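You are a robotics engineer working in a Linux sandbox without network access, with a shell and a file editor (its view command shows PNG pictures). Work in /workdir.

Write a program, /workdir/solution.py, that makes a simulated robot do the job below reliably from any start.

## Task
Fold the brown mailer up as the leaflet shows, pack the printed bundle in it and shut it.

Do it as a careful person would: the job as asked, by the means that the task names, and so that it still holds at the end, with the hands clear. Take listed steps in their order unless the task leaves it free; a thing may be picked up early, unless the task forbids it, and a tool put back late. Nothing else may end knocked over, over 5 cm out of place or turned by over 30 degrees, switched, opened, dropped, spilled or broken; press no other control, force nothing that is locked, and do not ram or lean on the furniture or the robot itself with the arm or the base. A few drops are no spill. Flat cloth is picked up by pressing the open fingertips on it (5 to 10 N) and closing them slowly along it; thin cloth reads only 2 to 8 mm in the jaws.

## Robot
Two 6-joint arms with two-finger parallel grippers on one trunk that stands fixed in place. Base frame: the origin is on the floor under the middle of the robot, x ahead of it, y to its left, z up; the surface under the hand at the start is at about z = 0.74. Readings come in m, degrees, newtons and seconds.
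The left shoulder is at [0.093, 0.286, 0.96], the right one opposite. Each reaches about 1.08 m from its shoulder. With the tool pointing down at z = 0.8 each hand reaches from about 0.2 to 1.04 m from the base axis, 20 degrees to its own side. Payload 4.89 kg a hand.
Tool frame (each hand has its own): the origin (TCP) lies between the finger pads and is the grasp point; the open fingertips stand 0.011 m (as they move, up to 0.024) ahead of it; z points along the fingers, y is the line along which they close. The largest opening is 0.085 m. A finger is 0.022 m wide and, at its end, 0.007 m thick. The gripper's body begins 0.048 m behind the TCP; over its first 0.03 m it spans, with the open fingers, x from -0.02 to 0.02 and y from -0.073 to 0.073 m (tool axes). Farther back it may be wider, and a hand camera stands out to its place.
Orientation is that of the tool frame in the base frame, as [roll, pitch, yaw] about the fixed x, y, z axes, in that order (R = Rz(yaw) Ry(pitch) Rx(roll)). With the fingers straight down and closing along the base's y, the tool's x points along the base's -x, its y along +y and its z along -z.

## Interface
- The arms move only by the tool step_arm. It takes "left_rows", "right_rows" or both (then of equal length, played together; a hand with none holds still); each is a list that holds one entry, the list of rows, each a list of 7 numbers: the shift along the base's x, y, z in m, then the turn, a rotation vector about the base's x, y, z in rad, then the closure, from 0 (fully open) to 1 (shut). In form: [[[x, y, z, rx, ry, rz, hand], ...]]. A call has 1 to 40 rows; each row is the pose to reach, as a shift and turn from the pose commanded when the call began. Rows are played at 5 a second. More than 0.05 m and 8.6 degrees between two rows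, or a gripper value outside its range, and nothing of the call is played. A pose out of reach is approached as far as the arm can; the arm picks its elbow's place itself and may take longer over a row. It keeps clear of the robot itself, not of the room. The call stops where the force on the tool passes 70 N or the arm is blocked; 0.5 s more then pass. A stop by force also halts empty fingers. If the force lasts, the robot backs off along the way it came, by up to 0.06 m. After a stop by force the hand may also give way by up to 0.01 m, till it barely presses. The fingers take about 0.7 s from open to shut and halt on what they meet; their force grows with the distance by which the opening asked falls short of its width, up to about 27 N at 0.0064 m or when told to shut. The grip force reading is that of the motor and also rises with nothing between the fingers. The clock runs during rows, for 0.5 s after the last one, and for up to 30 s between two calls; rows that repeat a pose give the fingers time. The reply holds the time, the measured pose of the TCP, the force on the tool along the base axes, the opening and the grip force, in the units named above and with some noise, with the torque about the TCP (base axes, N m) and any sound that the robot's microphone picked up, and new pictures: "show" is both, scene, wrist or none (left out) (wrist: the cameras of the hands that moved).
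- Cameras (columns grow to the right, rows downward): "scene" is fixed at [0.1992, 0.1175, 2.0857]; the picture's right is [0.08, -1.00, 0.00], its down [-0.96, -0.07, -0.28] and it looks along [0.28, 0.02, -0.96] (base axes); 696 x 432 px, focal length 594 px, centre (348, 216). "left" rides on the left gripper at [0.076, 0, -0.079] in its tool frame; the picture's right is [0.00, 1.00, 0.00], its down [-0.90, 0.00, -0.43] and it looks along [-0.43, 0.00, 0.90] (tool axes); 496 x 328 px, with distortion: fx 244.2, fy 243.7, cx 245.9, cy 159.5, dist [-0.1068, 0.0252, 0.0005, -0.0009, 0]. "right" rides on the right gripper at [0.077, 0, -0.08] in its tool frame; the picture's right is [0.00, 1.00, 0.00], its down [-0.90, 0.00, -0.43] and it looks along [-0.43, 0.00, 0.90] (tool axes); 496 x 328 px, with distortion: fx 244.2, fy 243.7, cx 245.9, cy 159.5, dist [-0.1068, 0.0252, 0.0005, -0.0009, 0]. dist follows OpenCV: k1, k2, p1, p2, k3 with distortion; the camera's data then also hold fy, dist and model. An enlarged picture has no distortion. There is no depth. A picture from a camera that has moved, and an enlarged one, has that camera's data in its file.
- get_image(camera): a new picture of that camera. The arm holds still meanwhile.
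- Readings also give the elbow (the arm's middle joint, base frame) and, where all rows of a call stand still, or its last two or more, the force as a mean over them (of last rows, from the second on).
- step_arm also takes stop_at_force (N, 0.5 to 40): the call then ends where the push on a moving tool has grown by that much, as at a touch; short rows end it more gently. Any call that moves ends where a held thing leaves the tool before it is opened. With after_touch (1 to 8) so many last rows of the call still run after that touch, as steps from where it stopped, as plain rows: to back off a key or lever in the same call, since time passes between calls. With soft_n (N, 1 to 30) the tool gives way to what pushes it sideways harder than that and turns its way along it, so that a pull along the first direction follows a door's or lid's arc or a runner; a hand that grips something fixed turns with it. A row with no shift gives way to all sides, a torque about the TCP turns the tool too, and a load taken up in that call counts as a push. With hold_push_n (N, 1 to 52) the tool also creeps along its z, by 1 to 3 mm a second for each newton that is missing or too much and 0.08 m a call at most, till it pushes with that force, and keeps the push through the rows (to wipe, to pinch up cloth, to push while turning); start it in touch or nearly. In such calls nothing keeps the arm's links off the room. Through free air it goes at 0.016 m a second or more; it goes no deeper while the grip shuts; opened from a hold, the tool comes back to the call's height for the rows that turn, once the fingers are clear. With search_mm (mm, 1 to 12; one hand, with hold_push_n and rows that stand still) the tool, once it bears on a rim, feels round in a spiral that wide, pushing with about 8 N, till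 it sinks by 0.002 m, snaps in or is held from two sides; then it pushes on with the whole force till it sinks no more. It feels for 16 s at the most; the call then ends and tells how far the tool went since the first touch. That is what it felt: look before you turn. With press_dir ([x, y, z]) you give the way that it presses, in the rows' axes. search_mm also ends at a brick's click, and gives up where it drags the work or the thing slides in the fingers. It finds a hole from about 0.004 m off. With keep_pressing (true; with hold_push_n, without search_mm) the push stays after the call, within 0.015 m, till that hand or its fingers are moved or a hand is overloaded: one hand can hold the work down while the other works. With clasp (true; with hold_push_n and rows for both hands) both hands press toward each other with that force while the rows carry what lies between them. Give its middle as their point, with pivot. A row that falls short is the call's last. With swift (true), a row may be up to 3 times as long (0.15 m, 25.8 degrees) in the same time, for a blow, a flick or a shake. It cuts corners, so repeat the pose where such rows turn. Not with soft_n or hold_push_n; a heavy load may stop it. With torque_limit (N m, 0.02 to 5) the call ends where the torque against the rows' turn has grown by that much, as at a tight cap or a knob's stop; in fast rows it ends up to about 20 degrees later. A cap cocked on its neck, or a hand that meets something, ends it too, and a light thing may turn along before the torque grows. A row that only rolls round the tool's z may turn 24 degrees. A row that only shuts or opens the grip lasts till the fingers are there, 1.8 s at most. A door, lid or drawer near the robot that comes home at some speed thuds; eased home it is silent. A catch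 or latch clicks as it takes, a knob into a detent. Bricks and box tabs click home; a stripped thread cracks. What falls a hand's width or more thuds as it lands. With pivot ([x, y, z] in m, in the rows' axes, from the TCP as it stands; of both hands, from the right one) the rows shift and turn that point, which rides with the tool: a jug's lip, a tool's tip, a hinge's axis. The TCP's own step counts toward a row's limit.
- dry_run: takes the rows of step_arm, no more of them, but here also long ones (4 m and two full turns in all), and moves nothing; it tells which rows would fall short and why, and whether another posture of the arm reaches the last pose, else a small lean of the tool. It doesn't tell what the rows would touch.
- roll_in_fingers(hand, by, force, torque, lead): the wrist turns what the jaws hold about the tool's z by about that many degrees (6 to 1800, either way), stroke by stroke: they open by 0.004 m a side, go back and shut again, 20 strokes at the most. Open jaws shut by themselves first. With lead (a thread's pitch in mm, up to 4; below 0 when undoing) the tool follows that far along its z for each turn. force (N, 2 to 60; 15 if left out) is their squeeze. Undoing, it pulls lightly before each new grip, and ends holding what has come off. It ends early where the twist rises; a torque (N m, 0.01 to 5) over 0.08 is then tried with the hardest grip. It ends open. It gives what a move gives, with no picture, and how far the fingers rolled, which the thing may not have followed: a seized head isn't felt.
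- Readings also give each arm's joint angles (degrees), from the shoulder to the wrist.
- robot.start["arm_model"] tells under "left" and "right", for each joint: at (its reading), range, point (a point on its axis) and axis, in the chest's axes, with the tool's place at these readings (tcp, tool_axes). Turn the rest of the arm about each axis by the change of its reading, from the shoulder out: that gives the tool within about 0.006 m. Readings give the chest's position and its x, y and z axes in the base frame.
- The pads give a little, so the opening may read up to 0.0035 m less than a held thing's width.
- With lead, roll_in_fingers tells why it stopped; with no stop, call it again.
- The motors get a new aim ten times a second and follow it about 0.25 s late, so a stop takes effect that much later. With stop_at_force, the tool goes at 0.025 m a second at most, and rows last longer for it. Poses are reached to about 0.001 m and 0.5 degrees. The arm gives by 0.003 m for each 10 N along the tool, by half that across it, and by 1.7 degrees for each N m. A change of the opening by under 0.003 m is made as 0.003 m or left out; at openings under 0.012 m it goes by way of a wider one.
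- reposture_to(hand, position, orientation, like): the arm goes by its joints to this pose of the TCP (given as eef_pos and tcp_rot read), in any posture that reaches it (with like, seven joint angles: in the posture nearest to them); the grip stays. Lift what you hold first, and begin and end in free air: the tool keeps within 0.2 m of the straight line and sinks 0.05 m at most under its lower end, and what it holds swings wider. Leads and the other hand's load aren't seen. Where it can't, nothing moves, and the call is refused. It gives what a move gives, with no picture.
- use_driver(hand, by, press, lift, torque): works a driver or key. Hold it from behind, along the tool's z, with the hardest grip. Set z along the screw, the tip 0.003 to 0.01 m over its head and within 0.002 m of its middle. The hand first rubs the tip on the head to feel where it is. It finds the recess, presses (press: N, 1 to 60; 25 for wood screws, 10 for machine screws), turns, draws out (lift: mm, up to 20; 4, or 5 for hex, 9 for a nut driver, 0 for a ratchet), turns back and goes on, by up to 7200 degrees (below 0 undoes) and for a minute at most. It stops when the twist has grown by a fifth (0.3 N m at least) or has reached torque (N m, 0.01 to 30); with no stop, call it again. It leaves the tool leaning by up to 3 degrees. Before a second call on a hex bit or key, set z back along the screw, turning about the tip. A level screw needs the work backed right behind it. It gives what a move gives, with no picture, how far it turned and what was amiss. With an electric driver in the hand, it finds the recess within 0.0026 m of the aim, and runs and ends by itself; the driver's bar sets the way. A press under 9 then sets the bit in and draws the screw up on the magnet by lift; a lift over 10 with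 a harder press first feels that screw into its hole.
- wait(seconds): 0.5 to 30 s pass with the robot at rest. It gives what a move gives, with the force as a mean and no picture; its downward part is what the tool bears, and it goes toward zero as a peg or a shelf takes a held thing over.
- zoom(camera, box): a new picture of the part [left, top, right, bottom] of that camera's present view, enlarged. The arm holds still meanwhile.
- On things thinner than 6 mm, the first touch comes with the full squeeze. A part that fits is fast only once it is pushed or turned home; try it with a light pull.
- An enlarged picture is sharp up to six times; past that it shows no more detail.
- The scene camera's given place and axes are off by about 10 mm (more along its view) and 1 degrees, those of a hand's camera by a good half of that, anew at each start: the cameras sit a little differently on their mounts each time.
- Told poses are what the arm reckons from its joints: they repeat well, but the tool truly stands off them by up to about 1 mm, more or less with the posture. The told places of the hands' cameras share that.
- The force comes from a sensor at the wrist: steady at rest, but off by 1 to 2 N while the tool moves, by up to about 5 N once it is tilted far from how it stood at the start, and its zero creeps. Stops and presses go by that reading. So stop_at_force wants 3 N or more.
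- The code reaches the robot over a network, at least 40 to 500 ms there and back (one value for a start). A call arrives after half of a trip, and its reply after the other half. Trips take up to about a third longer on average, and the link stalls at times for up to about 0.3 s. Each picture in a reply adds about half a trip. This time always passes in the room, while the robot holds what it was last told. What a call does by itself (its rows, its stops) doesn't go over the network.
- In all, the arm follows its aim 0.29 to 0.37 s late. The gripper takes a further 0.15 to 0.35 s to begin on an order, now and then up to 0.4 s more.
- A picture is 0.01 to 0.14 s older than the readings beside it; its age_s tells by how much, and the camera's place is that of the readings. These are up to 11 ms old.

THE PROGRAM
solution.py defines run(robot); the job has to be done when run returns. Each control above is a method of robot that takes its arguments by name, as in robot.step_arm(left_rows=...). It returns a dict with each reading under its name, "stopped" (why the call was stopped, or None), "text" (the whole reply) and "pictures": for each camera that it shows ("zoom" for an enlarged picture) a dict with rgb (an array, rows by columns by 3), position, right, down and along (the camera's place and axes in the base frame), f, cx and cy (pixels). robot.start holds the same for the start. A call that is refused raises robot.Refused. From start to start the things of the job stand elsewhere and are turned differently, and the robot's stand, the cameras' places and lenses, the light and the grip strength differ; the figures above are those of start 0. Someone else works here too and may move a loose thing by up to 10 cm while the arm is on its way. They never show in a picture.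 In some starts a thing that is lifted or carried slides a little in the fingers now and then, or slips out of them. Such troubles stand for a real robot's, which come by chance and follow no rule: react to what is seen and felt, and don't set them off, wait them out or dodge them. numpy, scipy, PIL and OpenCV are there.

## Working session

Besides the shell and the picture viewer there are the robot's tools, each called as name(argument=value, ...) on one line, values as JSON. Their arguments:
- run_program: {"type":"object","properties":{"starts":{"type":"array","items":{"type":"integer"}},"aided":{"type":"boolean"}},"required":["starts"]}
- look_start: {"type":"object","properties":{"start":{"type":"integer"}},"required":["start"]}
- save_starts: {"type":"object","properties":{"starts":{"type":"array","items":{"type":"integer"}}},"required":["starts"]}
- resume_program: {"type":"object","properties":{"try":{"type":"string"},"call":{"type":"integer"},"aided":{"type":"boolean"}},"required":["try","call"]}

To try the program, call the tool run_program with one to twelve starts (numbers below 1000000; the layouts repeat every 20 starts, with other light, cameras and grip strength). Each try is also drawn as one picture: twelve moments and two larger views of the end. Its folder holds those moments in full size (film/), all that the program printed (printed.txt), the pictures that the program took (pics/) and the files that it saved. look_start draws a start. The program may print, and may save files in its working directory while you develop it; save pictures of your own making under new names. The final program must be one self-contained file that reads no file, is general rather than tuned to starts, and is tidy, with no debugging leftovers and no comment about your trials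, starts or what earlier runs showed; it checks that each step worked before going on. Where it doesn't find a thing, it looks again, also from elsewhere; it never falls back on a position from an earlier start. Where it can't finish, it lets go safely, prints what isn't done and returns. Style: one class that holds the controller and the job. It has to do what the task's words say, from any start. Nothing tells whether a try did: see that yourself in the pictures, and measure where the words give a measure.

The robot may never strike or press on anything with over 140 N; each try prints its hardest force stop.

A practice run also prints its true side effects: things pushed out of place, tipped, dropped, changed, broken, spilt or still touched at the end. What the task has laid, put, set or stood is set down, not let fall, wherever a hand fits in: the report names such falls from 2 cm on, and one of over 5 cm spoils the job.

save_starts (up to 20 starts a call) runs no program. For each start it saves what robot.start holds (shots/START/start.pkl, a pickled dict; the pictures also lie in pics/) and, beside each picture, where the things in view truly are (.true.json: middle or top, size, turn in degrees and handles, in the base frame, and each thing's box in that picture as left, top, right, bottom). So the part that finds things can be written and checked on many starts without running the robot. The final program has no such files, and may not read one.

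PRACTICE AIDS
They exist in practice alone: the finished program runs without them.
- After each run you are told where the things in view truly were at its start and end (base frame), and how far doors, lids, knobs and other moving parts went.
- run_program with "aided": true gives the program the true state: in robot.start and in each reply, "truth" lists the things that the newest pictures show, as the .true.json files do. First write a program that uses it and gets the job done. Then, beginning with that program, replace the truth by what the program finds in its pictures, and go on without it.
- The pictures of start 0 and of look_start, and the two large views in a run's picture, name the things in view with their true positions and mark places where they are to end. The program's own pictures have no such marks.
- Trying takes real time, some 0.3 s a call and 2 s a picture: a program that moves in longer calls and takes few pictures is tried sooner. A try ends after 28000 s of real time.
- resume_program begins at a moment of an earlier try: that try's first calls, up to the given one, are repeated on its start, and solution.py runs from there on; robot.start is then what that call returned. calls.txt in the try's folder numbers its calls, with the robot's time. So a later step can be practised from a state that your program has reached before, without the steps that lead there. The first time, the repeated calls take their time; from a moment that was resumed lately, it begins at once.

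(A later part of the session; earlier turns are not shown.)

run_program(starts=[160,162,163,164,165,167,168,169,173,174,176,178])

```text
start 160: the program ran to its end; ended at 755 s after 389 calls; force stops 0; side effects: none; picture: runs/090_start160/film.png
truly, at the start (base frame, m): brown mailer middle [0.491, 0.186, 0.741], turned -111.0 degrees; printed bundle middle [0.544, -0.158, 0.766], turned 76.0 degrees; brown mailer inside top [0.495, 0.185, 0.743], turned -111.0 degrees; bundle board middle [0.544, -0.158, 0.743], turned -14.0 degrees; brown mailer right lid wing middle [0.586, 0.004, 0.741], turned to 0.0 degrees (shut 90.0, open 0.0); brown mailer right back ear middle [0.509, 0.022, 0.741], turned to 0.0 degrees (shut 90.0, open 0.0); brown mailer right inner wall middle [0.413, -0.012, 0.741], turned to 0.0 degrees (shut 90.0, open 0.0); brown mailer right wall top middle [0.424, 0.015, 0.741], turned to 0.0 degrees (shut 90.0, open 0.0); brown mailer left inner wall middle [0.569, 0.384, 0.741], turned to 0.0 degrees (shut 90.0, open 0.0); brown mailer left wall top middle [0.558, 0.357, 0.741], turned to 0.0 degrees (shut 90.0, open 0.0); brown mailer right outer wall middle [0.435, 0.043, 0.741], turned to -0.0 degrees (shut 90.0, open 0.0); brown mailer left back ear middle [0.616, 0.294, 0.741], turned to 0.0 degrees (shut 90.0, open 0.0); brown mailer left outer wall middle [0.547, 0.33, 0.741], turned to -0.0 degrees (shut 90.0, open 0.0); brown mailer left lid wing middle [0.685, 0.255, 0.741], turned to 0.0 degrees (shut 90.0, open 0.0); brown mailer left front ear middle [0.473, 0.35, 0.741], turned to -0.0 degrees (shut 90.0, open 0.0); mailer leaflet middle [0.879, 0.208, 0.873], turned -102.0 degrees
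truly, at the end (base frame, m): brown mailer left wall top middle [0.475, 0.41, 0.794], turned to 94.7 degrees (shut 90.0, open 0.0); brown mailer right wall top middle [0.472, 0.162, 0.794], turned to 94.1 degrees (shut 90.0, open 0.0); brown mailer left outer wall middle [0.475, 0.413, 0.768], turned to 89.5 degrees (shut 90.0, open 0.0); brown mailer left lid wing middle [0.476, 0.402, 0.773], turned to 88.8 degrees (shut 90.0, open 0.0); brown mailer right outer wall middle [0.472, 0.158, 0.768], turned to 89.5 degrees (shut 90.0, open 0.0); brown mailer right lid wing middle [0.473, 0.17, 0.773], turned to 88.8 degrees (shut 90.0, open 0.0); brown mailer left inner wall middle [0.475, 0.406, 0.768], turned to 84.5 degrees (shut 90.0, open 0.0); brown mailer right inner wall middle [0.472, 0.166, 0.768], turned to 85.2 degrees (shut 90.0, open 0.0); brown mailer lid middle [0.474, 0.286, 0.792], turned to 91.5 degrees (shut 90.0, open 0.0); brown mailer back wall middle [0.524, 0.285, 0.768], turned to 91.2 degrees (shut 90.0, open 0.0); brown mailer front wall middle [0.422, 0.287, 0.768], turned to 89.3 degrees (shut 90.0, open 0.0); brown mailer tuck flap middle [0.425, 0.287, 0.767], turned to 88.0 degrees (shut 90.0, open 0.0); bundle board middle [0.544, -0.158, 0.743], turned -14.0 degrees; mailer leaflet middle [0.879, 0.208, 0.873], turned -102.0 degrees
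truly, parts that move: brown mailer right lid wing turns from 90 (shut) to 0 (open) degrees: 0 at the start, 0 to 148.5 on the way, 88.8 at the end; brown mailer right back ear turns from 90 (shut) to 0 (open) degrees: 0 at the start, -34.4 to 153.1 on the way, 89.4 at the end; brown mailer right inner wall turns from 90 (shut) to 0 (open) degrees: 0 at the start, -0.2 to 109.8 on the way, 85.2 at the end; brown mailer right wall top turns from 90 (shut) to 0 (open) degrees: 0 at the start, 0 to 99.2 on the way, 94.1 at the end; brown mailer left inner wall turns from 90 (shut) to 0 (open) degrees: 0 at the start, -16.6 to 109.4 on the way, 84.5 at the end; brown mailer left wall top turns from 90 (shut) to 0 (open) degrees: 0 at the start, -13.1 to 99.1 on the way, 94.7 at the end; brown mailer right outer wall turns from 90 (shut) to 0 (open) degrees: -0 at the start, -0 to 90.5 on the way, 89.5 at the end; brown mailer left back ear turns from 90 (shut) to 0 (open) degrees: 0 at the start, -34.4 to 152.3 on the way, 89.4 at the end
The mailer is folded, packed and shut.

start 162: the program ran to its end; ended at 841 s after 385 calls; force stops 0; side effects: none; picture: runs/090_start162/film.png
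truly, at the start (base frame, m): brown mailer middle [0.455, 0.121, 0.741], turned -119.0 degrees; printed bundle middle [0.446, -0.225, 0.766], turned 176.0 degrees; brown mailer inside top [0.459, 0.119, 0.743], turned -119.0 degrees; bundle board middle [0.446, -0.225, 0.743], turned 86.0 degrees; brown mailer right lid wing middle [0.526, -0.072, 0.741], turned to 0.0 degrees (shut 90.0, open 0.0); brown mailer left back ear middle [0.593, 0.212, 0.741], turned to 0.0 degrees (shut 90.0, open 0.0); brown mailer left wall top middle [0.544, 0.282, 0.741], turned to 0.0 degrees (shut 90.0, open 0.0); brown mailer left outer wall middle [0.529, 0.256, 0.741], turned to -0.0 degrees (shut 90.0, open 0.0); brown mailer left inner wall middle [0.557, 0.307, 0.741], turned to 0.0 degrees (shut 90.0, open 0.0); brown mailer right back ear middle [0.452, -0.044, 0.741], turned to 0.0 degrees (shut 90.0, open 0.0); brown mailer left lid wing middle [0.656, 0.165, 0.741], turned to 0.0 degrees (shut 90.0, open 0.0); brown mailer left front ear middle [0.458, 0.286, 0.741], turned to -0.0 degrees (shut 90.0, open 0.0); brown mailer right inner wall middle [0.353, -0.066, 0.741], turned to 0.0 degrees (shut 90.0, open 0.0); brown mailer right wall top middle [0.367, -0.041, 0.741], turned to 0.0 degrees (shut 90.0, open 0.0); brown mailer back wall middle [0.524, 0.083, 0.741], turned to -0.0 degrees (shut 90.0, open 0.0); mailer leaflet middle [0.826, 0.074, 0.873], turned -100.0 degrees
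truly, at the end (base frame, m): brown mailer left wall top middle [0.479, 0.322, 0.794], turned to 94.7 degrees (shut 90.0, open 0.0); brown mailer right wall top middle [0.466, 0.074, 0.794], turned to 93.9 degrees (shut 90.0, open 0.0); brown mailer left outer wall middle [0.479, 0.325, 0.768], turned to 89.5 degrees (shut 90.0, open 0.0); brown mailer left lid wing middle [0.479, 0.314, 0.773], turned to 88.8 degrees (shut 90.0, open 0.0); brown mailer right outer wall middle [0.466, 0.07, 0.768], turned to 89.5 degrees (shut 90.0, open 0.0); brown mailer right lid wing middle [0.467, 0.082, 0.773], turned to 88.8 degrees (shut 90.0, open 0.0); brown mailer left inner wall middle [0.478, 0.318, 0.768], turned to 84.5 degrees (shut 90.0, open 0.0); brown mailer right inner wall middle [0.466, 0.078, 0.768], turned to 85.3 degrees (shut 90.0, open 0.0); brown mailer lid middle [0.473, 0.198, 0.792], turned to 91.3 degrees (shut 90.0, open 0.0); brown mailer back wall middle [0.523, 0.195, 0.768], turned to 91.3 degrees (shut 90.0, open 0.0); brown mailer front wall middle [0.421, 0.2, 0.768], turned to 89.2 degrees (shut 90.0, open 0.0); bundle board middle [0.446, -0.225, 0.743], turned 86.0 degrees; mailer leaflet middle [0.826, 0.074, 0.873], turned -100.0 degrees
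truly, parts that move: brown mailer right lid wing turns from 90 (shut) to 0 (open) degrees: 0 at the start, 0 to 146.1 on the way, 88.8 at the end; brown mailer left back ear turns from 90 (shut) to 0 (open) degrees: 0 at the start, -28.6 to 152.5 on the way, 89.4 at the end; brown mailer left wall top turns from 90 (shut) to 0 (open) degrees: 0 at the start, 0 to 98.8 on the way, 94.7 at the end; brown mailer left outer wall turns from 90 (shut) to 0 (open) degrees: -0 at the start, -0 to 90.5 on the way, 89.5 at the end; brown mailer left inner wall turns from 90 (shut) to 0 (open) degrees: 0 at the start, 0 to 109.9 on the way, 84.5 at the end; brown mailer right back ear turns from 90 (shut) to 0 (open) degrees: 0 at the start, -28.6 to 151.5 on the way, 89.4 at the end; brown mailer left lid wing turns from 90 (shut) to 0 (open) degrees: 0 at the start, -1.2 to 148.1 on the way, 88.8 at the end; brown mailer left front ear turns from 90 (shut) to 0 (open) degrees: -0 at the start, -27.1 to 154.5 on the way, 89.4 at the end
The mailer is folded, packed and shut.

start 163: the program ran to its end; ended at 784 s after 388 calls; force stops 0; side effects: none; picture: runs/090_start163/film.png
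truly, at the start (base frame, m): brown mailer middle [0.404, 0.228, 0.741], turned -93.0 degrees; printed bundle middle [0.434, -0.157, 0.766], turned -31.0 degrees; brown mailer inside top [0.408, 0.227, 0.743], turned -93.0 degrees; brown mailer left back ear middle [0.489, 0.369, 0.741], turned to 0.0 degrees (shut 90.0, open 0.0); brown mailer left lid wing middle [0.566, 0.354, 0.741], turned to 0.0 degrees (shut 90.0, open 0.0); brown mailer left outer wall middle [0.412, 0.381, 0.741], turned to -0.0 degrees (shut 90.0, open 0.0); brown mailer left wall top middle [0.414, 0.411, 0.741], turned to 0.0 degrees (shut 90.0, open 0.0); brown mailer left inner wall middle [0.416, 0.44, 0.741], turned to 0.0 degrees (shut 90.0, open 0.0); brown mailer left front ear middle [0.336, 0.378, 0.741], turned to -0.0 degrees (shut 90.0, open 0.0); brown mailer back wall middle [0.482, 0.223, 0.741], turned to -0.0 degrees (shut 90.0, open 0.0); bundle board middle [0.434, -0.157, 0.743], turned -121.0 degrees; brown mailer lid middle [0.558, 0.219, 0.741], turned to -0.0 degrees (shut 90.0, open 0.0); brown mailer right lid wing middle [0.551, 0.084, 0.741], turned to 0.0 degrees (shut 90.0, open 0.0); brown mailer right back ear middle [0.472, 0.077, 0.741], turned to 0.0 degrees (shut 90.0, open 0.0); brown mailer tuck flap middle [0.631, 0.215, 0.741], turned to -0.0 degrees (shut 90.0, open 0.0); brown mailer right inner wall middle [0.392, 0.015, 0.741], turned to 0.0 degrees (shut 90.0, open 0.0)
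truly, at the end (base frame, m): brown mailer left wall top middle [0.48, 0.383, 0.794], turned to 94.7 degrees (shut 90.0, open 0.0); brown mailer right wall top middle [0.47, 0.135, 0.794], turned to 93.9 degrees (shut 90.0, open 0.0); brown mailer left outer wall middle [0.48, 0.386, 0.768], turned to 89.5 degrees (shut 90.0, open 0.0); brown mailer left lid wing middle [0.48, 0.375, 0.773], turned to 88.8 degrees (shut 90.0, open 0.0); brown mailer right outer wall middle [0.47, 0.131, 0.768], turned to 89.5 degrees (shut 90.0, open 0.0); brown mailer right lid wing middle [0.471, 0.143, 0.773], turned to 88.8 degrees (shut 90.0, open 0.0); brown mailer left inner wall middle [0.48, 0.379, 0.768], turned to 84.5 degrees (shut 90.0, open 0.0); brown mailer right inner wall middle [0.47, 0.139, 0.768], turned to 85.3 degrees (shut 90.0, open 0.0); brown mailer lid middle [0.476, 0.259, 0.792], turned to 91.5 degrees (shut 90.0, open 0.0); brown mailer back wall middle [0.526, 0.257, 0.768], turned to 91.2 degrees (shut 90.0, open 0.0); brown mailer front wall middle [0.423, 0.261, 0.768], turned to 89.3 degrees (shut 90.0, open 0.0); brown mailer tuck flap middle [0.426, 0.261, 0.767], turned to 88.0 degrees (shut 90.0, open 0.0); bundle board middle [0.434, -0.157, 0.743], turned -121.0 degrees; mailer leaflet middle [0.815, 0.279, 0.873], turned -79.0 degrees
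truly, parts that move: brown mailer left back ear turns from 90 (shut) to 0 (open) degrees: 0 at the start, -27.8 to 154.7 on the way, 89.4 at the end; brown mailer left lid wing turns from 90 (shut) to 0 (open) degrees: 0 at the start, -1.2 to 149.3 on the way, 88.8 at the end; brown mailer left outer wall turns from 90 (shut) to 0 (open) degrees: -0 at the start, -0 to 90.5 on the way, 89.5 at the end; brown mailer left wall top turns from 90 (shut) to 0 (open) degrees: 0 at the start, -13.5 to 99 on the way, 94.7 at the end; brown mailer left inner wall turns from 90 (shut) to 0 (open) degrees: 0 at the start, -18.5 to 109.9 on the way, 84.5 at the end; brown mailer left front ear turns from 90 (shut) to 0 (open) degrees: -0 at the start, -25.8 to 152.5 on the way, 89.4 at the end; brown mailer back wall turns from 90 (shut) to 0 (open) degrees: -0 at the start, -0 to 147.9 on the way, 91.2 at the end; brown mailer lid turns from 90 (shut) to 0 (open) degrees: -0 at the start, -1.2 to 91.5 on the way, 91.5 at the end
The mailer is folded, packed and shut.

start 164: the program ran to its end; ended at 749 s after 387 calls; force stops 0; side effects: none; picture: runs/090_start164/film.png
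truly, at the start (base frame, m): brown mailer middle [0.452, 0.171, 0.741], turned -97.0 degrees; printed bundle middle [0.529, -0.143, 0.766], turned -156.0 degrees; brown mailer inside top [0.456, 0.17, 0.743], turned -97.0 degrees; mailer leaflet middle [0.826, 0.299, 0.873], turned -84.0 degrees; bundle board middle [0.529, -0.143, 0.743], turned 114.0 degrees; brown mailer left lid wing middle [0.623, 0.285, 0.741], turned to 0.0 degrees (shut 90.0, open 0.0); brown mailer right back ear middle [0.51, 0.016, 0.741], turned to 0.0 degrees (shut 90.0, open 0.0); brown mailer right lid wing middle [0.589, 0.017, 0.741], turned to 0.0 degrees (shut 90.0, open 0.0); brown mailer right inner wall middle [0.425, -0.04, 0.741], turned to 0.0 degrees (shut 90.0, open 0.0); brown mailer right wall top middle [0.429, -0.012, 0.741], turned to 0.0 degrees (shut 90.0, open 0.0); brown mailer left back ear middle [0.547, 0.306, 0.741], turned to 0.0 degrees (shut 90.0, open 0.0); brown mailer right outer wall middle [0.433, 0.018, 0.741], turned to -0.0 degrees (shut 90.0, open 0.0); brown mailer left inner wall middle [0.479, 0.382, 0.741], turned to 0.0 degrees (shut 90.0, open 0.0); brown mailer left wall top middle [0.476, 0.353, 0.741], turned to 0.0 degrees (shut 90.0, open 0.0); brown mailer left outer wall middle [0.472, 0.324, 0.741], turned to -0.0 degrees (shut 90.0, open 0.0); brown mailer right front ear middle [0.358, 0.036, 0.741], turned to -0.0 degrees (shut 90.0, open 0.0)
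truly, at the end (base frame, m): brown mailer right wall top middle [0.474, 0.111, 0.794], turned to 94.0 degrees (shut 90.0, open 0.0); brown mailer left wall top middle [0.475, 0.359, 0.794], turned to 94.3 degrees (shut 90.0, open 0.0); brown mailer right outer wall middle [0.474, 0.107, 0.768], turned to 89.5 degrees (shut 90.0, open 0.0); brown mailer right lid wing middle [0.475, 0.118, 0.773], turned to 88.8 degrees (shut 90.0, open 0.0); brown mailer left outer wall middle [0.475, 0.362, 0.768], turned to 89.5 degrees (shut 90.0, open 0.0); brown mailer left lid wing middle [0.476, 0.351, 0.773], turned to 88.8 degrees (shut 90.0, open 0.0); brown mailer right inner wall middle [0.474, 0.114, 0.768], turned to 85.3 degrees (shut 90.0, open 0.0); brown mailer left inner wall middle [0.475, 0.355, 0.768], turned to 84.9 degrees (shut 90.0, open 0.0); brown mailer lid middle [0.475, 0.235, 0.792], turned to 91.3 degrees (shut 90.0, open 0.0); bundle board middle [0.529, -0.143, 0.743], turned 114.0 degrees; brown mailer back wall middle [0.526, 0.235, 0.768], turned to 91.4 degrees (shut 90.0, open 0.0); brown mailer front wall middle [0.423, 0.235, 0.768], turned to 89.1 degrees (shut 90.0, open 0.0); brown mailer tuck flap middle [0.426, 0.235, 0.767], turned to 88.2 degrees (shut 90.0, open 0.0); mailer leaflet middle [0.826, 0.299, 0.873], turned -84.0 degrees
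truly, parts that move: brown mailer left lid wing turns from 90 (shut) to 0 (open) degrees: 0 at the start, -1.4 to 149.2 on the way, 88.8 at the end; brown mailer right back ear turns from 90 (shut) to 0 (open) degrees: 0 at the start, -27.8 to 152.4 on the way, 89.4 at the end; brown mailer right lid wing turns from 90 (shut) to 0 (open) degrees: 0 at the start, 0 to 150.2 on the way, 88.8 at the end; brown mailer right inner wall turns from 90 (shut) to 0 (open) degrees: 0 at the start, -17.2 to 110.7 on the way, 85.3 at the end; brown mailer right wall top turns from 90 (shut) to 0 (open) degrees: 0 at the start, -12.3 to 99.1 on the way, 94 at the end; brown mailer left back ear turns from 90 (shut) to 0 (open) degrees: 0 at the start, -27.8 to 154.9 on the way, 89.4 at the end; brown mailer right outer wall turns from 90 (shut) to 0 (open) degrees: -0 at the start, -0 to 90.5 on the way, 89.5 at the end; brown mailer left inner wall turns from 90 (shut) to 0 (open) degrees: 0 at the start, -0.7 to 110.2 on the way, 84.9 at the end
The mailer is folded, packed and shut.

start 165: the program ran to its end; ended at 876 s after 390 calls; force stops 0; side effects: none; picture: runs/090_start165/film.png
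truly, at the start (base frame, m): brown mailer middle [0.424, 0.274, 0.741], turned -88.0 degrees; printed bundle middle [0.389, -0.105, 0.766], turned -52.0 degrees; brown mailer inside top [0.428, 0.274, 0.743], turned -88.0 degrees; brown mailer right inner wall middle [0.431, 0.061, 0.741], turned to 0.0 degrees (shut 90.0, open 0.0); bundle board middle [0.389, -0.105, 0.743], turned -142.0 degrees; brown mailer left inner wall middle [0.418, 0.487, 0.741], turned to 0.0 degrees (shut 90.0, open 0.0); brown mailer right back ear middle [0.505, 0.13, 0.741], turned to 0.0 degrees (shut 90.0, open 0.0); brown mailer left wall top middle [0.419, 0.458, 0.741], turned to 0.0 degrees (shut 90.0, open 0.0); brown mailer right wall top middle [0.43, 0.09, 0.741], turned to 0.0 degrees (shut 90.0, open 0.0); brown mailer right lid wing middle [0.584, 0.144, 0.741], turned to 0.0 degrees (shut 90.0, open 0.0); brown mailer left outer wall middle [0.42, 0.428, 0.741], turned to -0.0 degrees (shut 90.0, open 0.0); brown mailer left back ear middle [0.496, 0.423, 0.741], turned to 0.0 degrees (shut 90.0, open 0.0); brown mailer right outer wall middle [0.429, 0.12, 0.741], turned to -0.0 degrees (shut 90.0, open 0.0); brown mailer left front ear middle [0.343, 0.418, 0.741], turned to -0.0 degrees (shut 90.0, open 0.0); brown mailer left lid wing middle [0.575, 0.414, 0.741], turned to 0.0 degrees (shut 90.0, open 0.0); brown mailer right front ear middle [0.352, 0.126, 0.741], turned to -0.0 degrees (shut 90.0, open 0.0)
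truly, at the end (base frame, m): brown mailer right wall top middle [0.482, 0.173, 0.794], turned to 93.9 degrees (shut 90.0, open 0.0); brown mailer left wall top middle [0.478, 0.421, 0.794], turned to 94.5 degrees (shut 90.0, open 0.0); brown mailer right outer wall middle [0.482, 0.17, 0.768], turned to 89.5 degrees (shut 90.0, open 0.0); brown mailer right lid wing middle [0.482, 0.181, 0.773], turned to 88.8 degrees (shut 90.0, open 0.0); brown mailer left outer wall middle [0.478, 0.425, 0.768], turned to 89.5 degrees (shut 90.0, open 0.0); brown mailer left lid wing middle [0.479, 0.413, 0.773], turned to 88.8 degrees (shut 90.0, open 0.0); brown mailer right inner wall middle [0.482, 0.177, 0.768], turned to 85.3 degrees (shut 90.0, open 0.0); brown mailer left inner wall middle [0.478, 0.417, 0.768], turned to 84.7 degrees (shut 90.0, open 0.0); brown mailer lid middle [0.48, 0.297, 0.792], turned to 91.5 degrees (shut 90.0, open 0.0); brown mailer back wall middle [0.531, 0.298, 0.768], turned to 91.2 degrees (shut 90.0, open 0.0); brown mailer front wall middle [0.428, 0.296, 0.768], turned to 89.3 degrees (shut 90.0, open 0.0); brown mailer tuck flap middle [0.431, 0.296, 0.767], turned to 88.0 degrees (shut 90.0, open 0.0); bundle board middle [0.389, -0.105, 0.743], turned -142.0 degrees; mailer leaflet middle [0.773, 0.34, 0.873], turned -86.0 degrees
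truly, parts that move: brown mailer right inner wall turns from 90 (shut) to 0 (open) degrees: 0 at the start, -18.2 to 109.2 on the way, 85.3 at the end; brown mailer left inner wall turns from 90 (shut) to 0 (open) degrees: 0 at the start, -17.6 to 108.4 on the way, 84.7 at the end; brown mailer right back ear turns from 90 (shut) to 0 (open) degrees: 0 at the start, -29.1 to 152.8 on the way, 89.4 at the end; brown mailer left wall top turns from 90 (shut) to 0 (open) degrees: 0 at the start, -12.7 to 99.1 on the way, 94.5 at the end; brown mailer right wall top turns from 90 (shut) to 0 (open) degrees: 0 at the start, -12.6 to 99 on the way, 93.9 at the end; brown mailer right lid wing turns from 90 (shut) to 0 (open) degrees: 0 at the start, 0 to 148 on the way, 88.8 at the end; brown mailer left outer wall turns from 90 (shut) to 0 (open) degrees: -0 at the start, -0 to 90.5 on the way, 89.5 at the end; brown mailer left back ear turns from 90 (shut) to 0 (open) degrees: 0 at the start, -29.1 to 154.8 on the way, 89.4 at the end
The mailer is folded, packed and shut.

start 167: the program ran to its end; ended at 762 s after 386 calls; force stops 0; side effects: none; picture: runs/090_start167/film.png
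truly, at the start (base frame, m): brown mailer middle [0.412, 0.14, 0.741], turned -111.0 degrees; printed bundle middle [0.413, -0.149, 0.766], turned -174.0 degrees; brown mailer inside top [0.416, 0.138, 0.743], turned -111.0 degrees; mailer leaflet middle [0.812, 0.29, 0.873], turned -95.0 degrees; brown mailer left lid wing middle [0.606, 0.209, 0.741], turned to 0.0 degrees (shut 90.0, open 0.0); brown mailer left back ear middle [0.537, 0.248, 0.741], turned to 0.0 degrees (shut 90.0, open 0.0); brown mailer left inner wall middle [0.489, 0.338, 0.741], turned to 0.0 degrees (shut 90.0, open 0.0); brown mailer left wall top middle [0.479, 0.311, 0.741], turned to 0.0 degrees (shut 90.0, open 0.0); brown mailer right lid wing middle [0.508, -0.042, 0.741], turned to 0.0 degrees (shut 90.0, open 0.0); brown mailer left outer wall middle [0.468, 0.283, 0.741], turned to -0.0 degrees (shut 90.0, open 0.0); bundle board middle [0.413, -0.149, 0.743], turned 96.0 degrees; brown mailer tuck flap middle [0.624, 0.057, 0.741], turned to -0.0 degrees (shut 90.0, open 0.0); brown mailer right back ear middle [0.43, -0.024, 0.741], turned to 0.0 degrees (shut 90.0, open 0.0); brown mailer left front ear middle [0.394, 0.304, 0.741], turned to -0.0 degrees (shut 90.0, open 0.0); brown mailer lid middle [0.556, 0.084, 0.741], turned to -0.0 degrees (shut 90.0, open 0.0)
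truly, at the end (base frame, m): brown mailer right wall top middle [0.465, 0.1, 0.794], turned to 93.9 degrees (shut 90.0, open 0.0); brown mailer left wall top middle [0.475, 0.349, 0.794], turned to 94.6 degrees (shut 90.0, open 0.0); brown mailer right outer wall middle [0.465, 0.097, 0.768], turned to 89.5 degrees (shut 90.0, open 0.0); brown mailer right lid wing middle [0.466, 0.108, 0.773], turned to 88.8 degrees (shut 90.0, open 0.0); brown mailer left outer wall middle [0.475, 0.352, 0.768], turned to 89.5 degrees (shut 90.0, open 0.0); brown mailer left lid wing middle [0.475, 0.341, 0.773], turned to 88.8 degrees (shut 90.0, open 0.0); brown mailer right inner wall middle [0.465, 0.104, 0.768], turned to 85.3 degrees (shut 90.0, open 0.0); brown mailer left inner wall middle [0.475, 0.345, 0.768], turned to 84.6 degrees (shut 90.0, open 0.0); brown mailer lid middle [0.47, 0.225, 0.792], turned to 91.3 degrees (shut 90.0, open 0.0); bundle board middle [0.413, -0.149, 0.743], turned 96.0 degrees; brown mailer back wall middle [0.521, 0.222, 0.768], turned to 91.4 degrees (shut 90.0, open 0.0); brown mailer front wall middle [0.418, 0.227, 0.768], turned to 89.1 degrees (shut 90.0, open 0.0); brown mailer tuck flap middle [0.421, 0.227, 0.767], turned to 88.3 degrees (shut 90.0, open 0.0); mailer leaflet middle [0.812, 0.29, 0.873], turned -95.0 degrees
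truly, parts that move: brown mailer left lid wing turns from 90 (shut) to 0 (open) degrees: 0 at the start, -1.4 to 149.3 on the way, 88.8 at the end; brown mailer left back ear turns from 90 (shut) to 0 (open) degrees: 0 at the start, -27.8 to 153.8 on the way, 89.5 at the end; brown mailer left inner wall turns from 90 (shut) to 0 (open) degrees: 0 at the start, -16.4 to 110.7 on the way, 84.6 at the end; brown mailer left wall top turns from 90 (shut) to 0 (open) degrees: 0 at the start, -13.2 to 99 on the way, 94.6 at the end; brown mailer right lid wing turns from 90 (shut) to 0 (open) degrees: 0 at the start, 0 to 148 on the way, 88.8 at the end; brown mailer left outer wall turns from 90 (shut) to 0 (open) degrees: -0 at the start, -0 to 90.5 on the way, 89.5 at the end; brown mailer tuck flap turns from 90 (shut) to 0 (open) degrees: -0 at the start, -0 to 144.1 on the way, 88.3 at the end; brown mailer right back ear turns from 90 (shut) to 0 (open) degrees: 0 at the start, -27.8 to 151.7 on the way, 89.4 at the end
The mailer is folded, packed and shut.

start 168: the program ran to its end; ended at 771 s after 384 calls; force stops 0; side effects: none; picture: runs/090_start168/film.png
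truly, at the start (base frame, m): brown mailer middle [0.383, 0.177, 0.741], turned -86.0 degrees; printed bundle middle [0.374, -0.176, 0.766], turned 9.0 degrees; brown mailer inside top [0.387, 0.177, 0.743], turned -86.0 degrees; brown mailer left lid wing middle [0.529, 0.322, 0.741], turned to 0.0 degrees (shut 90.0, open 0.0); brown mailer right lid wing middle [0.547, 0.052, 0.741], turned to 0.0 degrees (shut 90.0, open 0.0); brown mailer right back ear middle [0.469, 0.036, 0.741], turned to 0.0 degrees (shut 90.0, open 0.0); brown mailer right inner wall middle [0.397, -0.035, 0.741], turned to 0.0 degrees (shut 90.0, open 0.0); brown mailer left back ear middle [0.45, 0.328, 0.741], turned to 0.0 degrees (shut 90.0, open 0.0); brown mailer right wall top middle [0.395, -0.006, 0.741], turned to 0.0 degrees (shut 90.0, open 0.0); bundle board middle [0.374, -0.176, 0.743], turned -81.0 degrees; brown mailer right outer wall middle [0.393, 0.023, 0.741], turned to -0.0 degrees (shut 90.0, open 0.0); mailer leaflet middle [0.767, 0.193, 0.873], turned -94.0 degrees; brown mailer left inner wall middle [0.369, 0.39, 0.741], turned to 0.0 degrees (shut 90.0, open 0.0); brown mailer left wall top middle [0.371, 0.361, 0.741], turned to 0.0 degrees (shut 90.0, open 0.0); brown mailer tuck flap middle [0.61, 0.192, 0.741], turned to -0.0 degrees (shut 90.0, open 0.0); brown mailer left outer wall middle [0.373, 0.331, 0.741], turned to -0.0 degrees (shut 90.0, open 0.0)
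truly, at the end (base frame, m): brown mailer right wall top middle [0.462, 0.081, 0.794], turned to 94.1 degrees (shut 90.0, open 0.0); brown mailer left wall top middle [0.465, 0.329, 0.794], turned to 94.7 degrees (shut 90.0, open 0.0); brown mailer right outer wall middle [0.462, 0.077, 0.768], turned to 89.5 degrees (shut 90.0, open 0.0); brown mailer right lid wing middle [0.463, 0.089, 0.773], turned to 88.8 degrees (shut 90.0, open 0.0); brown mailer left outer wall middle [0.465, 0.333, 0.768], turned to 89.5 degrees (shut 90.0, open 0.0); brown mailer left lid wing middle [0.465, 0.321, 0.773], turned to 88.8 degrees (shut 90.0, open 0.0); brown mailer right inner wall middle [0.462, 0.085, 0.768], turned to 85.1 degrees (shut 90.0, open 0.0); brown mailer left inner wall middle [0.465, 0.325, 0.768], turned to 84.5 degrees (shut 90.0, open 0.0); brown mailer lid middle [0.464, 0.205, 0.792], turned to 91.5 degrees (shut 90.0, open 0.0); brown mailer back wall middle [0.514, 0.205, 0.768], turned to 91.2 degrees (shut 90.0, open 0.0); brown mailer front wall middle [0.412, 0.206, 0.768], turned to 89.3 degrees (shut 90.0, open 0.0); brown mailer tuck flap middle [0.415, 0.206, 0.767], turned to 88.0 degrees (shut 90.0, open 0.0); bundle board middle [0.374, -0.176, 0.743], turned -81.0 degrees; mailer leaflet middle [0.767, 0.193, 0.873], turned -94.0 degrees
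truly, parts that move: brown mailer left lid wing turns from 90 (shut) to 0 (open) degrees: 0 at the start, -1.4 to 149.8 on the way, 88.8 at the end; brown mailer right lid wing turns from 90 (shut) to 0 (open) degrees: 0 at the start, -0.5 to 150.1 on the way, 88.8 at the end; brown mailer right back ear turns from 90 (shut) to 0 (open) degrees: 0 at the start, -27.8 to 153.8 on the way, 89.4 at the end; brown mailer right inner wall turns from 90 (shut) to 0 (open) degrees: 0 at the start, -17.1 to 110 on the way, 85.1 at the end; brown mailer left back ear turns from 90 (shut) to 0 (open) degrees: 0 at the start, -27.8 to 153.6 on the way, 89.4 at the end; brown mailer right wall top turns from 90 (shut) to 0 (open) degrees: 0 at the start, -13.1 to 99.1 on the way, 94.1 at the end; brown mailer right outer wall turns from 90 (shut) to 0 (open) degrees: -0 at the start, -0 to 90.5 on the way, 89.5 at the end; brown mailer left inner wall turns from 90 (shut) to 0 (open) degrees: 0 at the start, -18.3 to 110.7 on the way, 84.5 at the end
The mailer is folded, packed and shut.

start 169: the program ran to its end; ended at 760 s after 395 calls; force stops 0; side effects: none; picture: runs/090_start169/film.png
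truly, at the start (base frame, m): brown mailer middle [0.417, 0.185, 0.741], turned -66.0 degrees; printed bundle middle [0.449, -0.151, 0.766], turned 3.0 degrees; brown mailer inside top [0.42, 0.187, 0.743], turned -66.0 degrees; brown mailer left lid wing middle [0.505, 0.371, 0.741], turned to 0.0 degrees (shut 90.0, open 0.0); brown mailer right inner wall middle [0.502, -0.01, 0.741], turned to 0.0 degrees (shut 90.0, open 0.0); brown mailer right wall top middle [0.49, 0.017, 0.741], turned to 0.0 degrees (shut 90.0, open 0.0); brown mailer right outer wall middle [0.478, 0.044, 0.741], turned to -0.0 degrees (shut 90.0, open 0.0); brown mailer left back ear middle [0.428, 0.35, 0.741], turned to 0.0 degrees (shut 90.0, open 0.0); brown mailer right back ear middle [0.545, 0.082, 0.741], turned to 0.0 degrees (shut 90.0, open 0.0); brown mailer tuck flap middle [0.625, 0.276, 0.741], turned to -0.0 degrees (shut 90.0, open 0.0); bundle board middle [0.449, -0.151, 0.743], turned -87.0 degrees; brown mailer right front ear middle [0.405, 0.021, 0.741], turned to -0.0 degrees (shut 90.0, open 0.0); brown mailer right lid wing middle [0.613, 0.124, 0.741], turned to 0.0 degrees (shut 90.0, open 0.0); brown mailer lid middle [0.558, 0.247, 0.741], turned to -0.0 degrees (shut 90.0, open 0.0); brown mailer left inner wall middle [0.332, 0.38, 0.741], turned to 0.0 degrees (shut 90.0, open 0.0); brown mailer left wall top middle [0.343, 0.354, 0.741], turned to 0.0 degrees (shut 90.0, open 0.0)
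truly, at the end (base frame, m): brown mailer left wall top middle [0.475, 0.335, 0.794], turned to 94.6 degrees (shut 90.0, open 0.0); brown mailer right wall top middle [0.469, 0.087, 0.794], turned to 93.9 degrees (shut 90.0, open 0.0); brown mailer left outer wall middle [0.475, 0.339, 0.768], turned to 89.5 degrees (shut 90.0, open 0.0); brown mailer left lid wing middle [0.475, 0.327, 0.773], turned to 88.8 degrees (shut 90.0, open 0.0); brown mailer right outer wall middle [0.469, 0.084, 0.768], turned to 89.5 degrees (shut 90.0, open 0.0); brown mailer right lid wing middle [0.47, 0.095, 0.773], turned to 88.9 degrees (shut 90.0, open 0.0); brown mailer left inner wall middle [0.475, 0.331, 0.768], turned to 84.6 degrees (shut 90.0, open 0.0); brown mailer right inner wall middle [0.47, 0.091, 0.768], turned to 85.3 degrees (shut 90.0, open 0.0); brown mailer lid middle [0.473, 0.211, 0.792], turned to 91.4 degrees (shut 90.0, open 0.0); bundle board middle [0.449, -0.151, 0.743], turned -87.0 degrees; brown mailer back wall middle [0.523, 0.21, 0.768], turned to 91.2 degrees (shut 90.0, open 0.0); brown mailer front wall middle [0.42, 0.212, 0.768], turned to 89.3 degrees (shut 90.0, open 0.0); brown mailer tuck flap middle [0.423, 0.212, 0.767], turned to 88.2 degrees (shut 90.0, open 0.0); mailer leaflet middle [0.812, 0.222, 0.873], turned -91.0 degrees
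truly, parts that move: brown mailer left lid wing turns from 90 (shut) to 0 (open) degrees: 0 at the start, 0 to 147.7 on the way, 88.8 at the end; brown mailer right inner wall turns from 90 (shut) to 0 (open) degrees: 0 at the start, -1.1 to 109.7 on the way, 85.3 at the end; brown mailer right wall top turns from 90 (shut) to 0 (open) degrees: 0 at the start, 0 to 99.2 on the way, 93.9 at the end; brown mailer right outer wall turns from 90 (shut) to 0 (open) degrees: -0 at the start, -0 to 90.5 on the way, 89.5 at the end; brown mailer left back ear turns from 90 (shut) to 0 (open) degrees: 0 at the start, -34.7 to 152.4 on the way, 89.4 at the end; brown mailer right back ear turns from 90 (shut) to 0 (open) degrees: 0 at the start, -34.7 to 152.6 on the way, 89.4 at the end; brown mailer tuck flap turns from 90 (shut) to 0 (open) degrees: -0 at the start, -0.3 to 143.3 on the way, 88.2 at the end; brown mailer right front ear turns from 90 (shut) to 0 (open) degrees: -0 at the start, -24.1 to 156.1 on the way, 89.4 at the end
The mailer is folded, packed and shut.

start 173: the program ran to its end; ended at 830 s after 384 calls; force stops 0; side effects: none; picture: runs/090_start173/film.png
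truly, at the start (base frame, m): brown mailer middle [0.382, 0.1, 0.741], turned -73.0 degrees; printed bundle middle [0.429, -0.266, 0.766], turned -33.0 degrees; brown mailer inside top [0.386, 0.101, 0.743], turned -73.0 degrees; brown mailer left lid wing middle [0.492, 0.274, 0.741], turned to 0.0 degrees (shut 90.0, open 0.0); brown mailer tuck flap middle [0.6, 0.165, 0.741], turned to -0.0 degrees (shut 90.0, open 0.0); brown mailer lid middle [0.53, 0.144, 0.741], turned to -0.0 degrees (shut 90.0, open 0.0); bundle board middle [0.429, -0.266, 0.743], turned -123.0 degrees; brown mailer left back ear middle [0.414, 0.262, 0.741], turned to 0.0 degrees (shut 90.0, open 0.0); brown mailer back wall middle [0.457, 0.122, 0.741], turned to -0.0 degrees (shut 90.0, open 0.0); brown mailer left outer wall middle [0.338, 0.247, 0.741], turned to -0.0 degrees (shut 90.0, open 0.0); brown mailer right inner wall middle [0.443, -0.104, 0.741], turned to 0.0 degrees (shut 90.0, open 0.0); brown mailer left wall top middle [0.329, 0.276, 0.741], turned to 0.0 degrees (shut 90.0, open 0.0); brown mailer right lid wing middle [0.57, 0.015, 0.741], turned to 0.0 degrees (shut 90.0, open 0.0); mailer leaflet middle [0.815, 0.044, 0.873], turned -82.0 degrees; brown mailer left inner wall middle [0.321, 0.304, 0.741], turned to 0.0 degrees (shut 90.0, open 0.0); brown mailer right wall top middle [0.435, -0.076, 0.741], turned to 0.0 degrees (shut 90.0, open 0.0)
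truly, at the end (base frame, m): brown mailer right wall top middle [0.467, 0.075, 0.794], turned to 93.9 degrees (shut 90.0, open 0.0); brown mailer left wall top middle [0.471, 0.323, 0.794], turned to 94.7 degrees (shut 90.0, open 0.0); brown mailer right outer wall middle [0.467, 0.071, 0.768], turned to 89.5 degrees (shut 90.0, open 0.0); brown mailer right lid wing middle [0.467, 0.083, 0.773], turned to 88.8 degrees (shut 90.0, open 0.0); brown mailer left outer wall middle [0.471, 0.326, 0.768], turned to 89.5 degrees (shut 90.0, open 0.0); brown mailer left lid wing middle [0.472, 0.315, 0.773], turned to 88.8 degrees (shut 90.0, open 0.0); brown mailer right inner wall middle [0.467, 0.079, 0.768], turned to 85.3 degrees (shut 90.0, open 0.0); brown mailer left inner wall middle [0.471, 0.319, 0.768], turned to 84.6 degrees (shut 90.0, open 0.0); brown mailer lid middle [0.469, 0.199, 0.792], turned to 91.4 degrees (shut 90.0, open 0.0); brown mailer back wall middle [0.52, 0.198, 0.768], turned to 91.2 degrees (shut 90.0, open 0.0); brown mailer front wall middle [0.417, 0.2, 0.768], turned to 89.3 degrees (shut 90.0, open 0.0); brown mailer tuck flap middle [0.42, 0.2, 0.767], turned to 88.1 degrees (shut 90.0, open 0.0); bundle board middle [0.429, -0.266, 0.743], turned -123.0 degrees; mailer leaflet middle [0.815, 0.044, 0.873], turned -82.0 degrees
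truly, parts that move: brown mailer left lid wing turns from 90 (shut) to 0 (open) degrees: 0 at the start, -1.4 to 147.6 on the way, 88.8 at the end; brown mailer tuck flap turns from 90 (shut) to 0 (open) degrees: -0 at the start, -0 to 143.2 on the way, 88.1 at the end; brown mailer lid turns from 90 (shut) to 0 (open) degrees: -0 at the start, -1.1 to 91.4 on the way, 91.4 at the end; brown mailer left back ear turns from 90 (shut) to 0 (open) degrees: 0 at the start, -27.8 to 154.8 on the way, 89.4 at the end; brown mailer back wall turns from 90 (shut) to 0 (open) degrees: -0 at the start, -0 to 147.9 on the way, 91.2 at the end; brown mailer left outer wall turns from 90 (shut) to 0 (open) degrees: -0 at the start, -0 to 90.5 on the way, 89.5 at the end; brown mailer right inner wall turns from 90 (shut) to 0 (open) degrees: 0 at the start, 0 to 110.7 on the way, 85.3 at the end; brown mailer left wall top turns from 90 (shut) to 0 (open) degrees: 0 at the start, 0 to 98.8 on the way, 94.7 at the end
The mailer is folded, packed and shut.

start 174: the program ran to its end; ended at 837 s after 390 calls; force stops 0; side effects: none; picture: runs/090_start174/film.png
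truly, at the start (base frame, m): brown mailer middle [0.453, 0.221, 0.741], turned -98.0 degrees; printed bundle middle [0.514, -0.095, 0.766], turned 67.0 degrees; brown mailer inside top [0.457, 0.22, 0.743], turned -98.0 degrees; brown mailer left lid wing middle [0.626, 0.332, 0.741], turned to 0.0 degrees (shut 90.0, open 0.0); brown mailer left back ear middle [0.55, 0.354, 0.741], turned to 0.0 degrees (shut 90.0, open 0.0); bundle board middle [0.514, -0.095, 0.743], turned -23.0 degrees; brown mailer right lid wing middle [0.587, 0.065, 0.741], turned to 0.0 degrees (shut 90.0, open 0.0); brown mailer left inner wall middle [0.484, 0.431, 0.741], turned to 0.0 degrees (shut 90.0, open 0.0); brown mailer right back ear middle [0.507, 0.065, 0.741], turned to 0.0 degrees (shut 90.0, open 0.0); brown mailer left wall top middle [0.48, 0.403, 0.741], turned to 0.0 degrees (shut 90.0, open 0.0); brown mailer left outer wall middle [0.475, 0.373, 0.741], turned to -0.0 degrees (shut 90.0, open 0.0); brown mailer right inner wall middle [0.422, 0.01, 0.741], turned to 0.0 degrees (shut 90.0, open 0.0); brown mailer right wall top middle [0.426, 0.039, 0.741], turned to 0.0 degrees (shut 90.0, open 0.0); brown mailer right outer wall middle [0.431, 0.068, 0.741], turned to -0.0 degrees (shut 90.0, open 0.0); mailer leaflet middle [0.816, 0.249, 0.873], turned -93.0 degrees; brown mailer left front ear middle [0.398, 0.377, 0.741], turned to -0.0 degrees (shut 90.0, open 0.0)
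truly, at the end (base frame, m): brown mailer left wall top middle [0.474, 0.473, 0.794], turned to 94.7 degrees (shut 90.0, open 0.0); brown mailer right wall top middle [0.475, 0.225, 0.794], turned to 93.9 degrees (shut 90.0, open 0.0); brown mailer left outer wall middle [0.474, 0.476, 0.768], turned to 89.5 degrees (shut 90.0, open 0.0); brown mailer left lid wing middle [0.475, 0.465, 0.773], turned to 88.8 degrees (shut 90.0, open 0.0); brown mailer right outer wall middle [0.475, 0.221, 0.768], turned to 89.5 degrees (shut 90.0, open 0.0); brown mailer right lid wing middle [0.476, 0.232, 0.773], turned to 88.8 degrees (shut 90.0, open 0.0); brown mailer left inner wall middle [0.474, 0.469, 0.768], turned to 84.5 degrees (shut 90.0, open 0.0); brown mailer right inner wall middle [0.475, 0.228, 0.768], turned to 85.3 degrees (shut 90.0, open 0.0); brown mailer lid middle [0.475, 0.349, 0.792], turned to 91.5 degrees (shut 90.0, open 0.0); brown mailer back wall middle [0.526, 0.349, 0.768], turned to 91.1 degrees (shut 90.0, open 0.0); brown mailer front wall middle [0.423, 0.349, 0.768], turned to 89.3 degrees (shut 90.0, open 0.0); brown mailer tuck flap middle [0.426, 0.349, 0.767], turned to 88.0 degrees (shut 90.0, open 0.0); bundle board middle [0.514, -0.095, 0.743], turned -23.0 degrees; mailer leaflet middle [0.816, 0.249, 0.873], turned -93.0 degrees
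truly, parts that move: brown mailer left lid wing turns from 90 (shut) to 0 (open) degrees: 0 at the start, -0.8 to 148.9 on the way, 88.8 at the end; brown mailer left back ear turns from 90 (shut) to 0 (open) degrees: 0 at the start, -27.8 to 153.4 on the way, 89.4 at the end; brown mailer right lid wing turns from 90 (shut) to 0 (open) degrees: 0 at the start, -0.5 to 147.1 on the way, 88.8 at the end; brown mailer left inner wall turns from 90 (shut) to 0 (open) degrees: 0 at the start, -16.8 to 109.9 on the way, 84.5 at the end; brown mailer right back ear turns from 90 (shut) to 0 (open) degrees: 0 at the start, -27.8 to 152.9 on the way, 89.4 at the end; brown mailer left wall top turns from 90 (shut) to 0 (open) degrees: 0 at the start, -13 to 99 on the way, 94.7 at the end; brown mailer left outer wall turns from 90 (shut) to 0 (open) degrees: -0 at the start, -0 to 90.5 on the way, 89.5 at the end; brown mailer right inner wall turns from 90 (shut) to 0 (open) degrees: 0 at the start, 0 to 110.5 on the way, 85.3 at the end
The mailer is folded, packed and shut.

start 176: the program ran to its end; ended at 836 s after 398 calls; force stops 0; side effects: none; picture: runs/090_start176/film.png
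truly, at the start (base frame, m): brown mailer middle [0.432, 0.26, 0.741], turned -99.0 degrees; printed bundle middle [0.437, -0.132, 0.766], turned -28.0 degrees; brown mailer inside top [0.436, 0.26, 0.743], turned -99.0 degrees; brown mailer left back ear middle [0.529, 0.394, 0.741], turned to 0.0 degrees (shut 90.0, open 0.0); brown mailer left lid wing middle [0.606, 0.371, 0.741], turned to 0.0 degrees (shut 90.0, open 0.0); brown mailer left inner wall middle [0.464, 0.471, 0.741], turned to 0.0 degrees (shut 90.0, open 0.0); brown mailer left wall top middle [0.459, 0.442, 0.741], turned to 0.0 degrees (shut 90.0, open 0.0); brown mailer left outer wall middle [0.455, 0.413, 0.741], turned to -0.0 degrees (shut 90.0, open 0.0); brown mailer left front ear middle [0.378, 0.416, 0.741], turned to -0.0 degrees (shut 90.0, open 0.0); bundle board middle [0.437, -0.132, 0.743], turned -118.0 degrees; brown mailer right lid wing middle [0.565, 0.104, 0.741], turned to 0.0 degrees (shut 90.0, open 0.0); brown mailer right back ear middle [0.486, 0.104, 0.741], turned to 0.0 degrees (shut 90.0, open 0.0); brown mailer back wall middle [0.509, 0.249, 0.741], turned to -0.0 degrees (shut 90.0, open 0.0); brown mailer lid middle [0.585, 0.238, 0.741], turned to -0.0 degrees (shut 90.0, open 0.0); brown mailer right inner wall middle [0.401, 0.05, 0.741], turned to 0.0 degrees (shut 90.0, open 0.0); brown mailer right wall top middle [0.405, 0.079, 0.741], turned to 0.0 degrees (shut 90.0, open 0.0)
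truly, at the end (base frame, m): brown mailer left wall top middle [0.482, 0.384, 0.794], turned to 94.7 degrees (shut 90.0, open 0.0); brown mailer right wall top middle [0.475, 0.136, 0.794], turned to 94.1 degrees (shut 90.0, open 0.0); brown mailer left outer wall middle [0.482, 0.388, 0.768], turned to 89.5 degrees (shut 90.0, open 0.0); brown mailer left lid wing middle [0.482, 0.377, 0.773], turned to 88.8 degrees (shut 90.0, open 0.0); brown mailer right outer wall middle [0.475, 0.133, 0.768], turned to 89.5 degrees (shut 90.0, open 0.0); brown mailer right lid wing middle [0.476, 0.144, 0.773], turned to 89.1 degrees (shut 90.0, open 0.0); brown mailer left inner wall middle [0.482, 0.381, 0.768], turned to 84.5 degrees (shut 90.0, open 0.0); brown mailer right inner wall middle [0.475, 0.14, 0.768], turned to 85.1 degrees (shut 90.0, open 0.0); brown mailer lid middle [0.479, 0.26, 0.792], turned to 91.4 degrees (shut 90.0, open 0.0); brown mailer back wall middle [0.529, 0.259, 0.768], turned to 91.3 degrees (shut 90.0, open 0.0); bundle board middle [0.437, -0.132, 0.743], turned -118.0 degrees; brown mailer front wall middle [0.427, 0.262, 0.768], turned to 89.2 degrees (shut 90.0, open 0.0); brown mailer tuck flap middle [0.43, 0.262, 0.767], turned to 88.1 degrees (shut 90.0, open 0.0); mailer leaflet middle [0.823, 0.278, 0.873], turned -89.0 degrees
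truly, parts that move: brown mailer left back ear turns from 90 (shut) to 0 (open) degrees: 0 at the start, -27.8 to 152.4 on the way, 89.4 at the end; brown mailer left lid wing turns from 90 (shut) to 0 (open) degrees: 0 at the start, -1 to 149.5 on the way, 88.8 at the end; brown mailer left inner wall turns from 90 (shut) to 0 (open) degrees: 0 at the start, -16.1 to 109.3 on the way, 84.5 at the end; brown mailer left wall top turns from 90 (shut) to 0 (open) degrees: 0 at the start, -12.8 to 98.8 on the way, 94.7 at the end; brown mailer left outer wall turns from 90 (shut) to 0 (open) degrees: -0 at the start, -0 to 90.5 on the way, 89.5 at the end; brown mailer left front ear turns from 90 (shut) to 0 (open) degrees: -0 at the start, -24.1 to 153.2 on the way, 89.4 at the end; brown mailer right lid wing turns from 90 (shut) to 0 (open) degrees: 0 at the start, 0 to 151.4 on the way, 89.1 at the end; brown mailer right back ear turns from 90 (shut) to 0 (open) degrees: 0 at the start, -27.8 to 149.7 on the way, 89.4 at the end
The mailer is folded, packed and shut.

start 178: the program ran to its end; ended at 756 s after 394 calls; force stops 0; side effects: none; picture: runs/090_start178/film.png
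truly, at the start (base frame, m): brown mailer middle [0.387, 0.219, 0.741], turned -105.0 degrees; printed bundle middle [0.44, -0.156, 0.766], turned 150.0 degrees; brown mailer inside top [0.391, 0.218, 0.743], turned -105.0 degrees; brown mailer right lid wing middle [0.503, 0.049, 0.741], turned to 0.0 degrees (shut 90.0, open 0.0); brown mailer right back ear middle [0.424, 0.058, 0.741], turned to 0.0 degrees (shut 90.0, open 0.0); brown mailer tuck flap middle [0.607, 0.162, 0.741], turned to -0.0 degrees (shut 90.0, open 0.0); brown mailer lid middle [0.536, 0.18, 0.741], turned to -0.0 degrees (shut 90.0, open 0.0); bundle board middle [0.44, -0.156, 0.743], turned 60.0 degrees; mailer leaflet middle [0.781, 0.188, 0.873], turned -80.0 degrees; brown mailer left inner wall middle [0.44, 0.425, 0.741], turned to 0.0 degrees (shut 90.0, open 0.0); brown mailer left wall top middle [0.433, 0.397, 0.741], turned to 0.0 degrees (shut 90.0, open 0.0); brown mailer back wall middle [0.462, 0.199, 0.741], turned to -0.0 degrees (shut 90.0, open 0.0); brown mailer right outer wall middle [0.348, 0.07, 0.741], turned to -0.0 degrees (shut 90.0, open 0.0); brown mailer right wall top middle [0.341, 0.041, 0.741], turned to 0.0 degrees (shut 90.0, open 0.0); brown mailer right inner wall middle [0.333, 0.013, 0.741], turned to 0.0 degrees (shut 90.0, open 0.0); brown mailer left outer wall middle [0.425, 0.368, 0.741], turned to -0.0 degrees (shut 90.0, open 0.0)
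truly, at the end (base frame, m): brown mailer left wall top middle [0.48, 0.382, 0.794], turned to 94.7 degrees (shut 90.0, open 0.0); brown mailer right wall top middle [0.468, 0.134, 0.794], turned to 94.0 degrees (shut 90.0, open 0.0); brown mailer left outer wall middle [0.48, 0.386, 0.768], turned to 89.5 degrees (shut 90.0, open 0.0); brown mailer left lid wing middle [0.48, 0.375, 0.773], turned to 88.8 degrees (shut 90.0, open 0.0); brown mailer right outer wall middle [0.468, 0.131, 0.768], turned to 89.5 degrees (shut 90.0, open 0.0); brown mailer right lid wing middle [0.469, 0.142, 0.773], turned to 88.8 degrees (shut 90.0, open 0.0); brown mailer left inner wall middle [0.48, 0.379, 0.768], turned to 84.5 degrees (shut 90.0, open 0.0); brown mailer right inner wall middle [0.469, 0.138, 0.768], turned to 85.2 degrees (shut 90.0, open 0.0); brown mailer lid middle [0.475, 0.258, 0.792], turned to 91.5 degrees (shut 90.0, open 0.0); brown mailer back wall middle [0.525, 0.256, 0.768], turned to 91.1 degrees (shut 90.0, open 0.0); brown mailer front wall middle [0.423, 0.261, 0.768], turned to 89.3 degrees (shut 90.0, open 0.0); brown mailer tuck flap middle [0.426, 0.261, 0.767], turned to 88.0 degrees (shut 90.0, open 0.0); bundle board middle [0.44, -0.156, 0.743], turned 60.0 degrees; mailer leaflet middle [0.781, 0.188, 0.873], turned -80.0 degrees
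truly, parts that move: brown mailer right lid wing turns from 90 (shut) to 0 (open) degrees: 0 at the start, 0 to 145.5 on the way, 88.8 at the end; brown mailer right back ear turns from 90 (shut) to 0 (open) degrees: 0 at the start, -31.4 to 152.8 on the way, 89.4 at the end; brown mailer tuck flap turns from 90 (shut) to 0 (open) degrees: -0 at the start, -0 to 142.7 on the way, 88 at the end; brown mailer lid turns from 90 (shut) to 0 (open) degrees: -0 at the start, -1 to 91.5 on the way, 91.5 at the end; brown mailer left inner wall turns from 90 (shut) to 0 (open) degrees: 0 at the start, -16.2 to 109.5 on the way, 84.5 at the end; brown mailer left wall top turns from 90 (shut) to 0 (open) degrees: 0 at the start, -12.4 to 99 on the way, 94.7 at the end; brown mailer back wall turns from 90 (shut) to 0 (open) degrees: -0 at the start, -0 to 148.8 on the way, 91.1 at the end; brown mailer right outer wall turns from 90 (shut) to 0 (open) degrees: -0 at the start, -0 to 90.5 on the way, 89.5 at the end
The mailer is folded, packed and shut.
```

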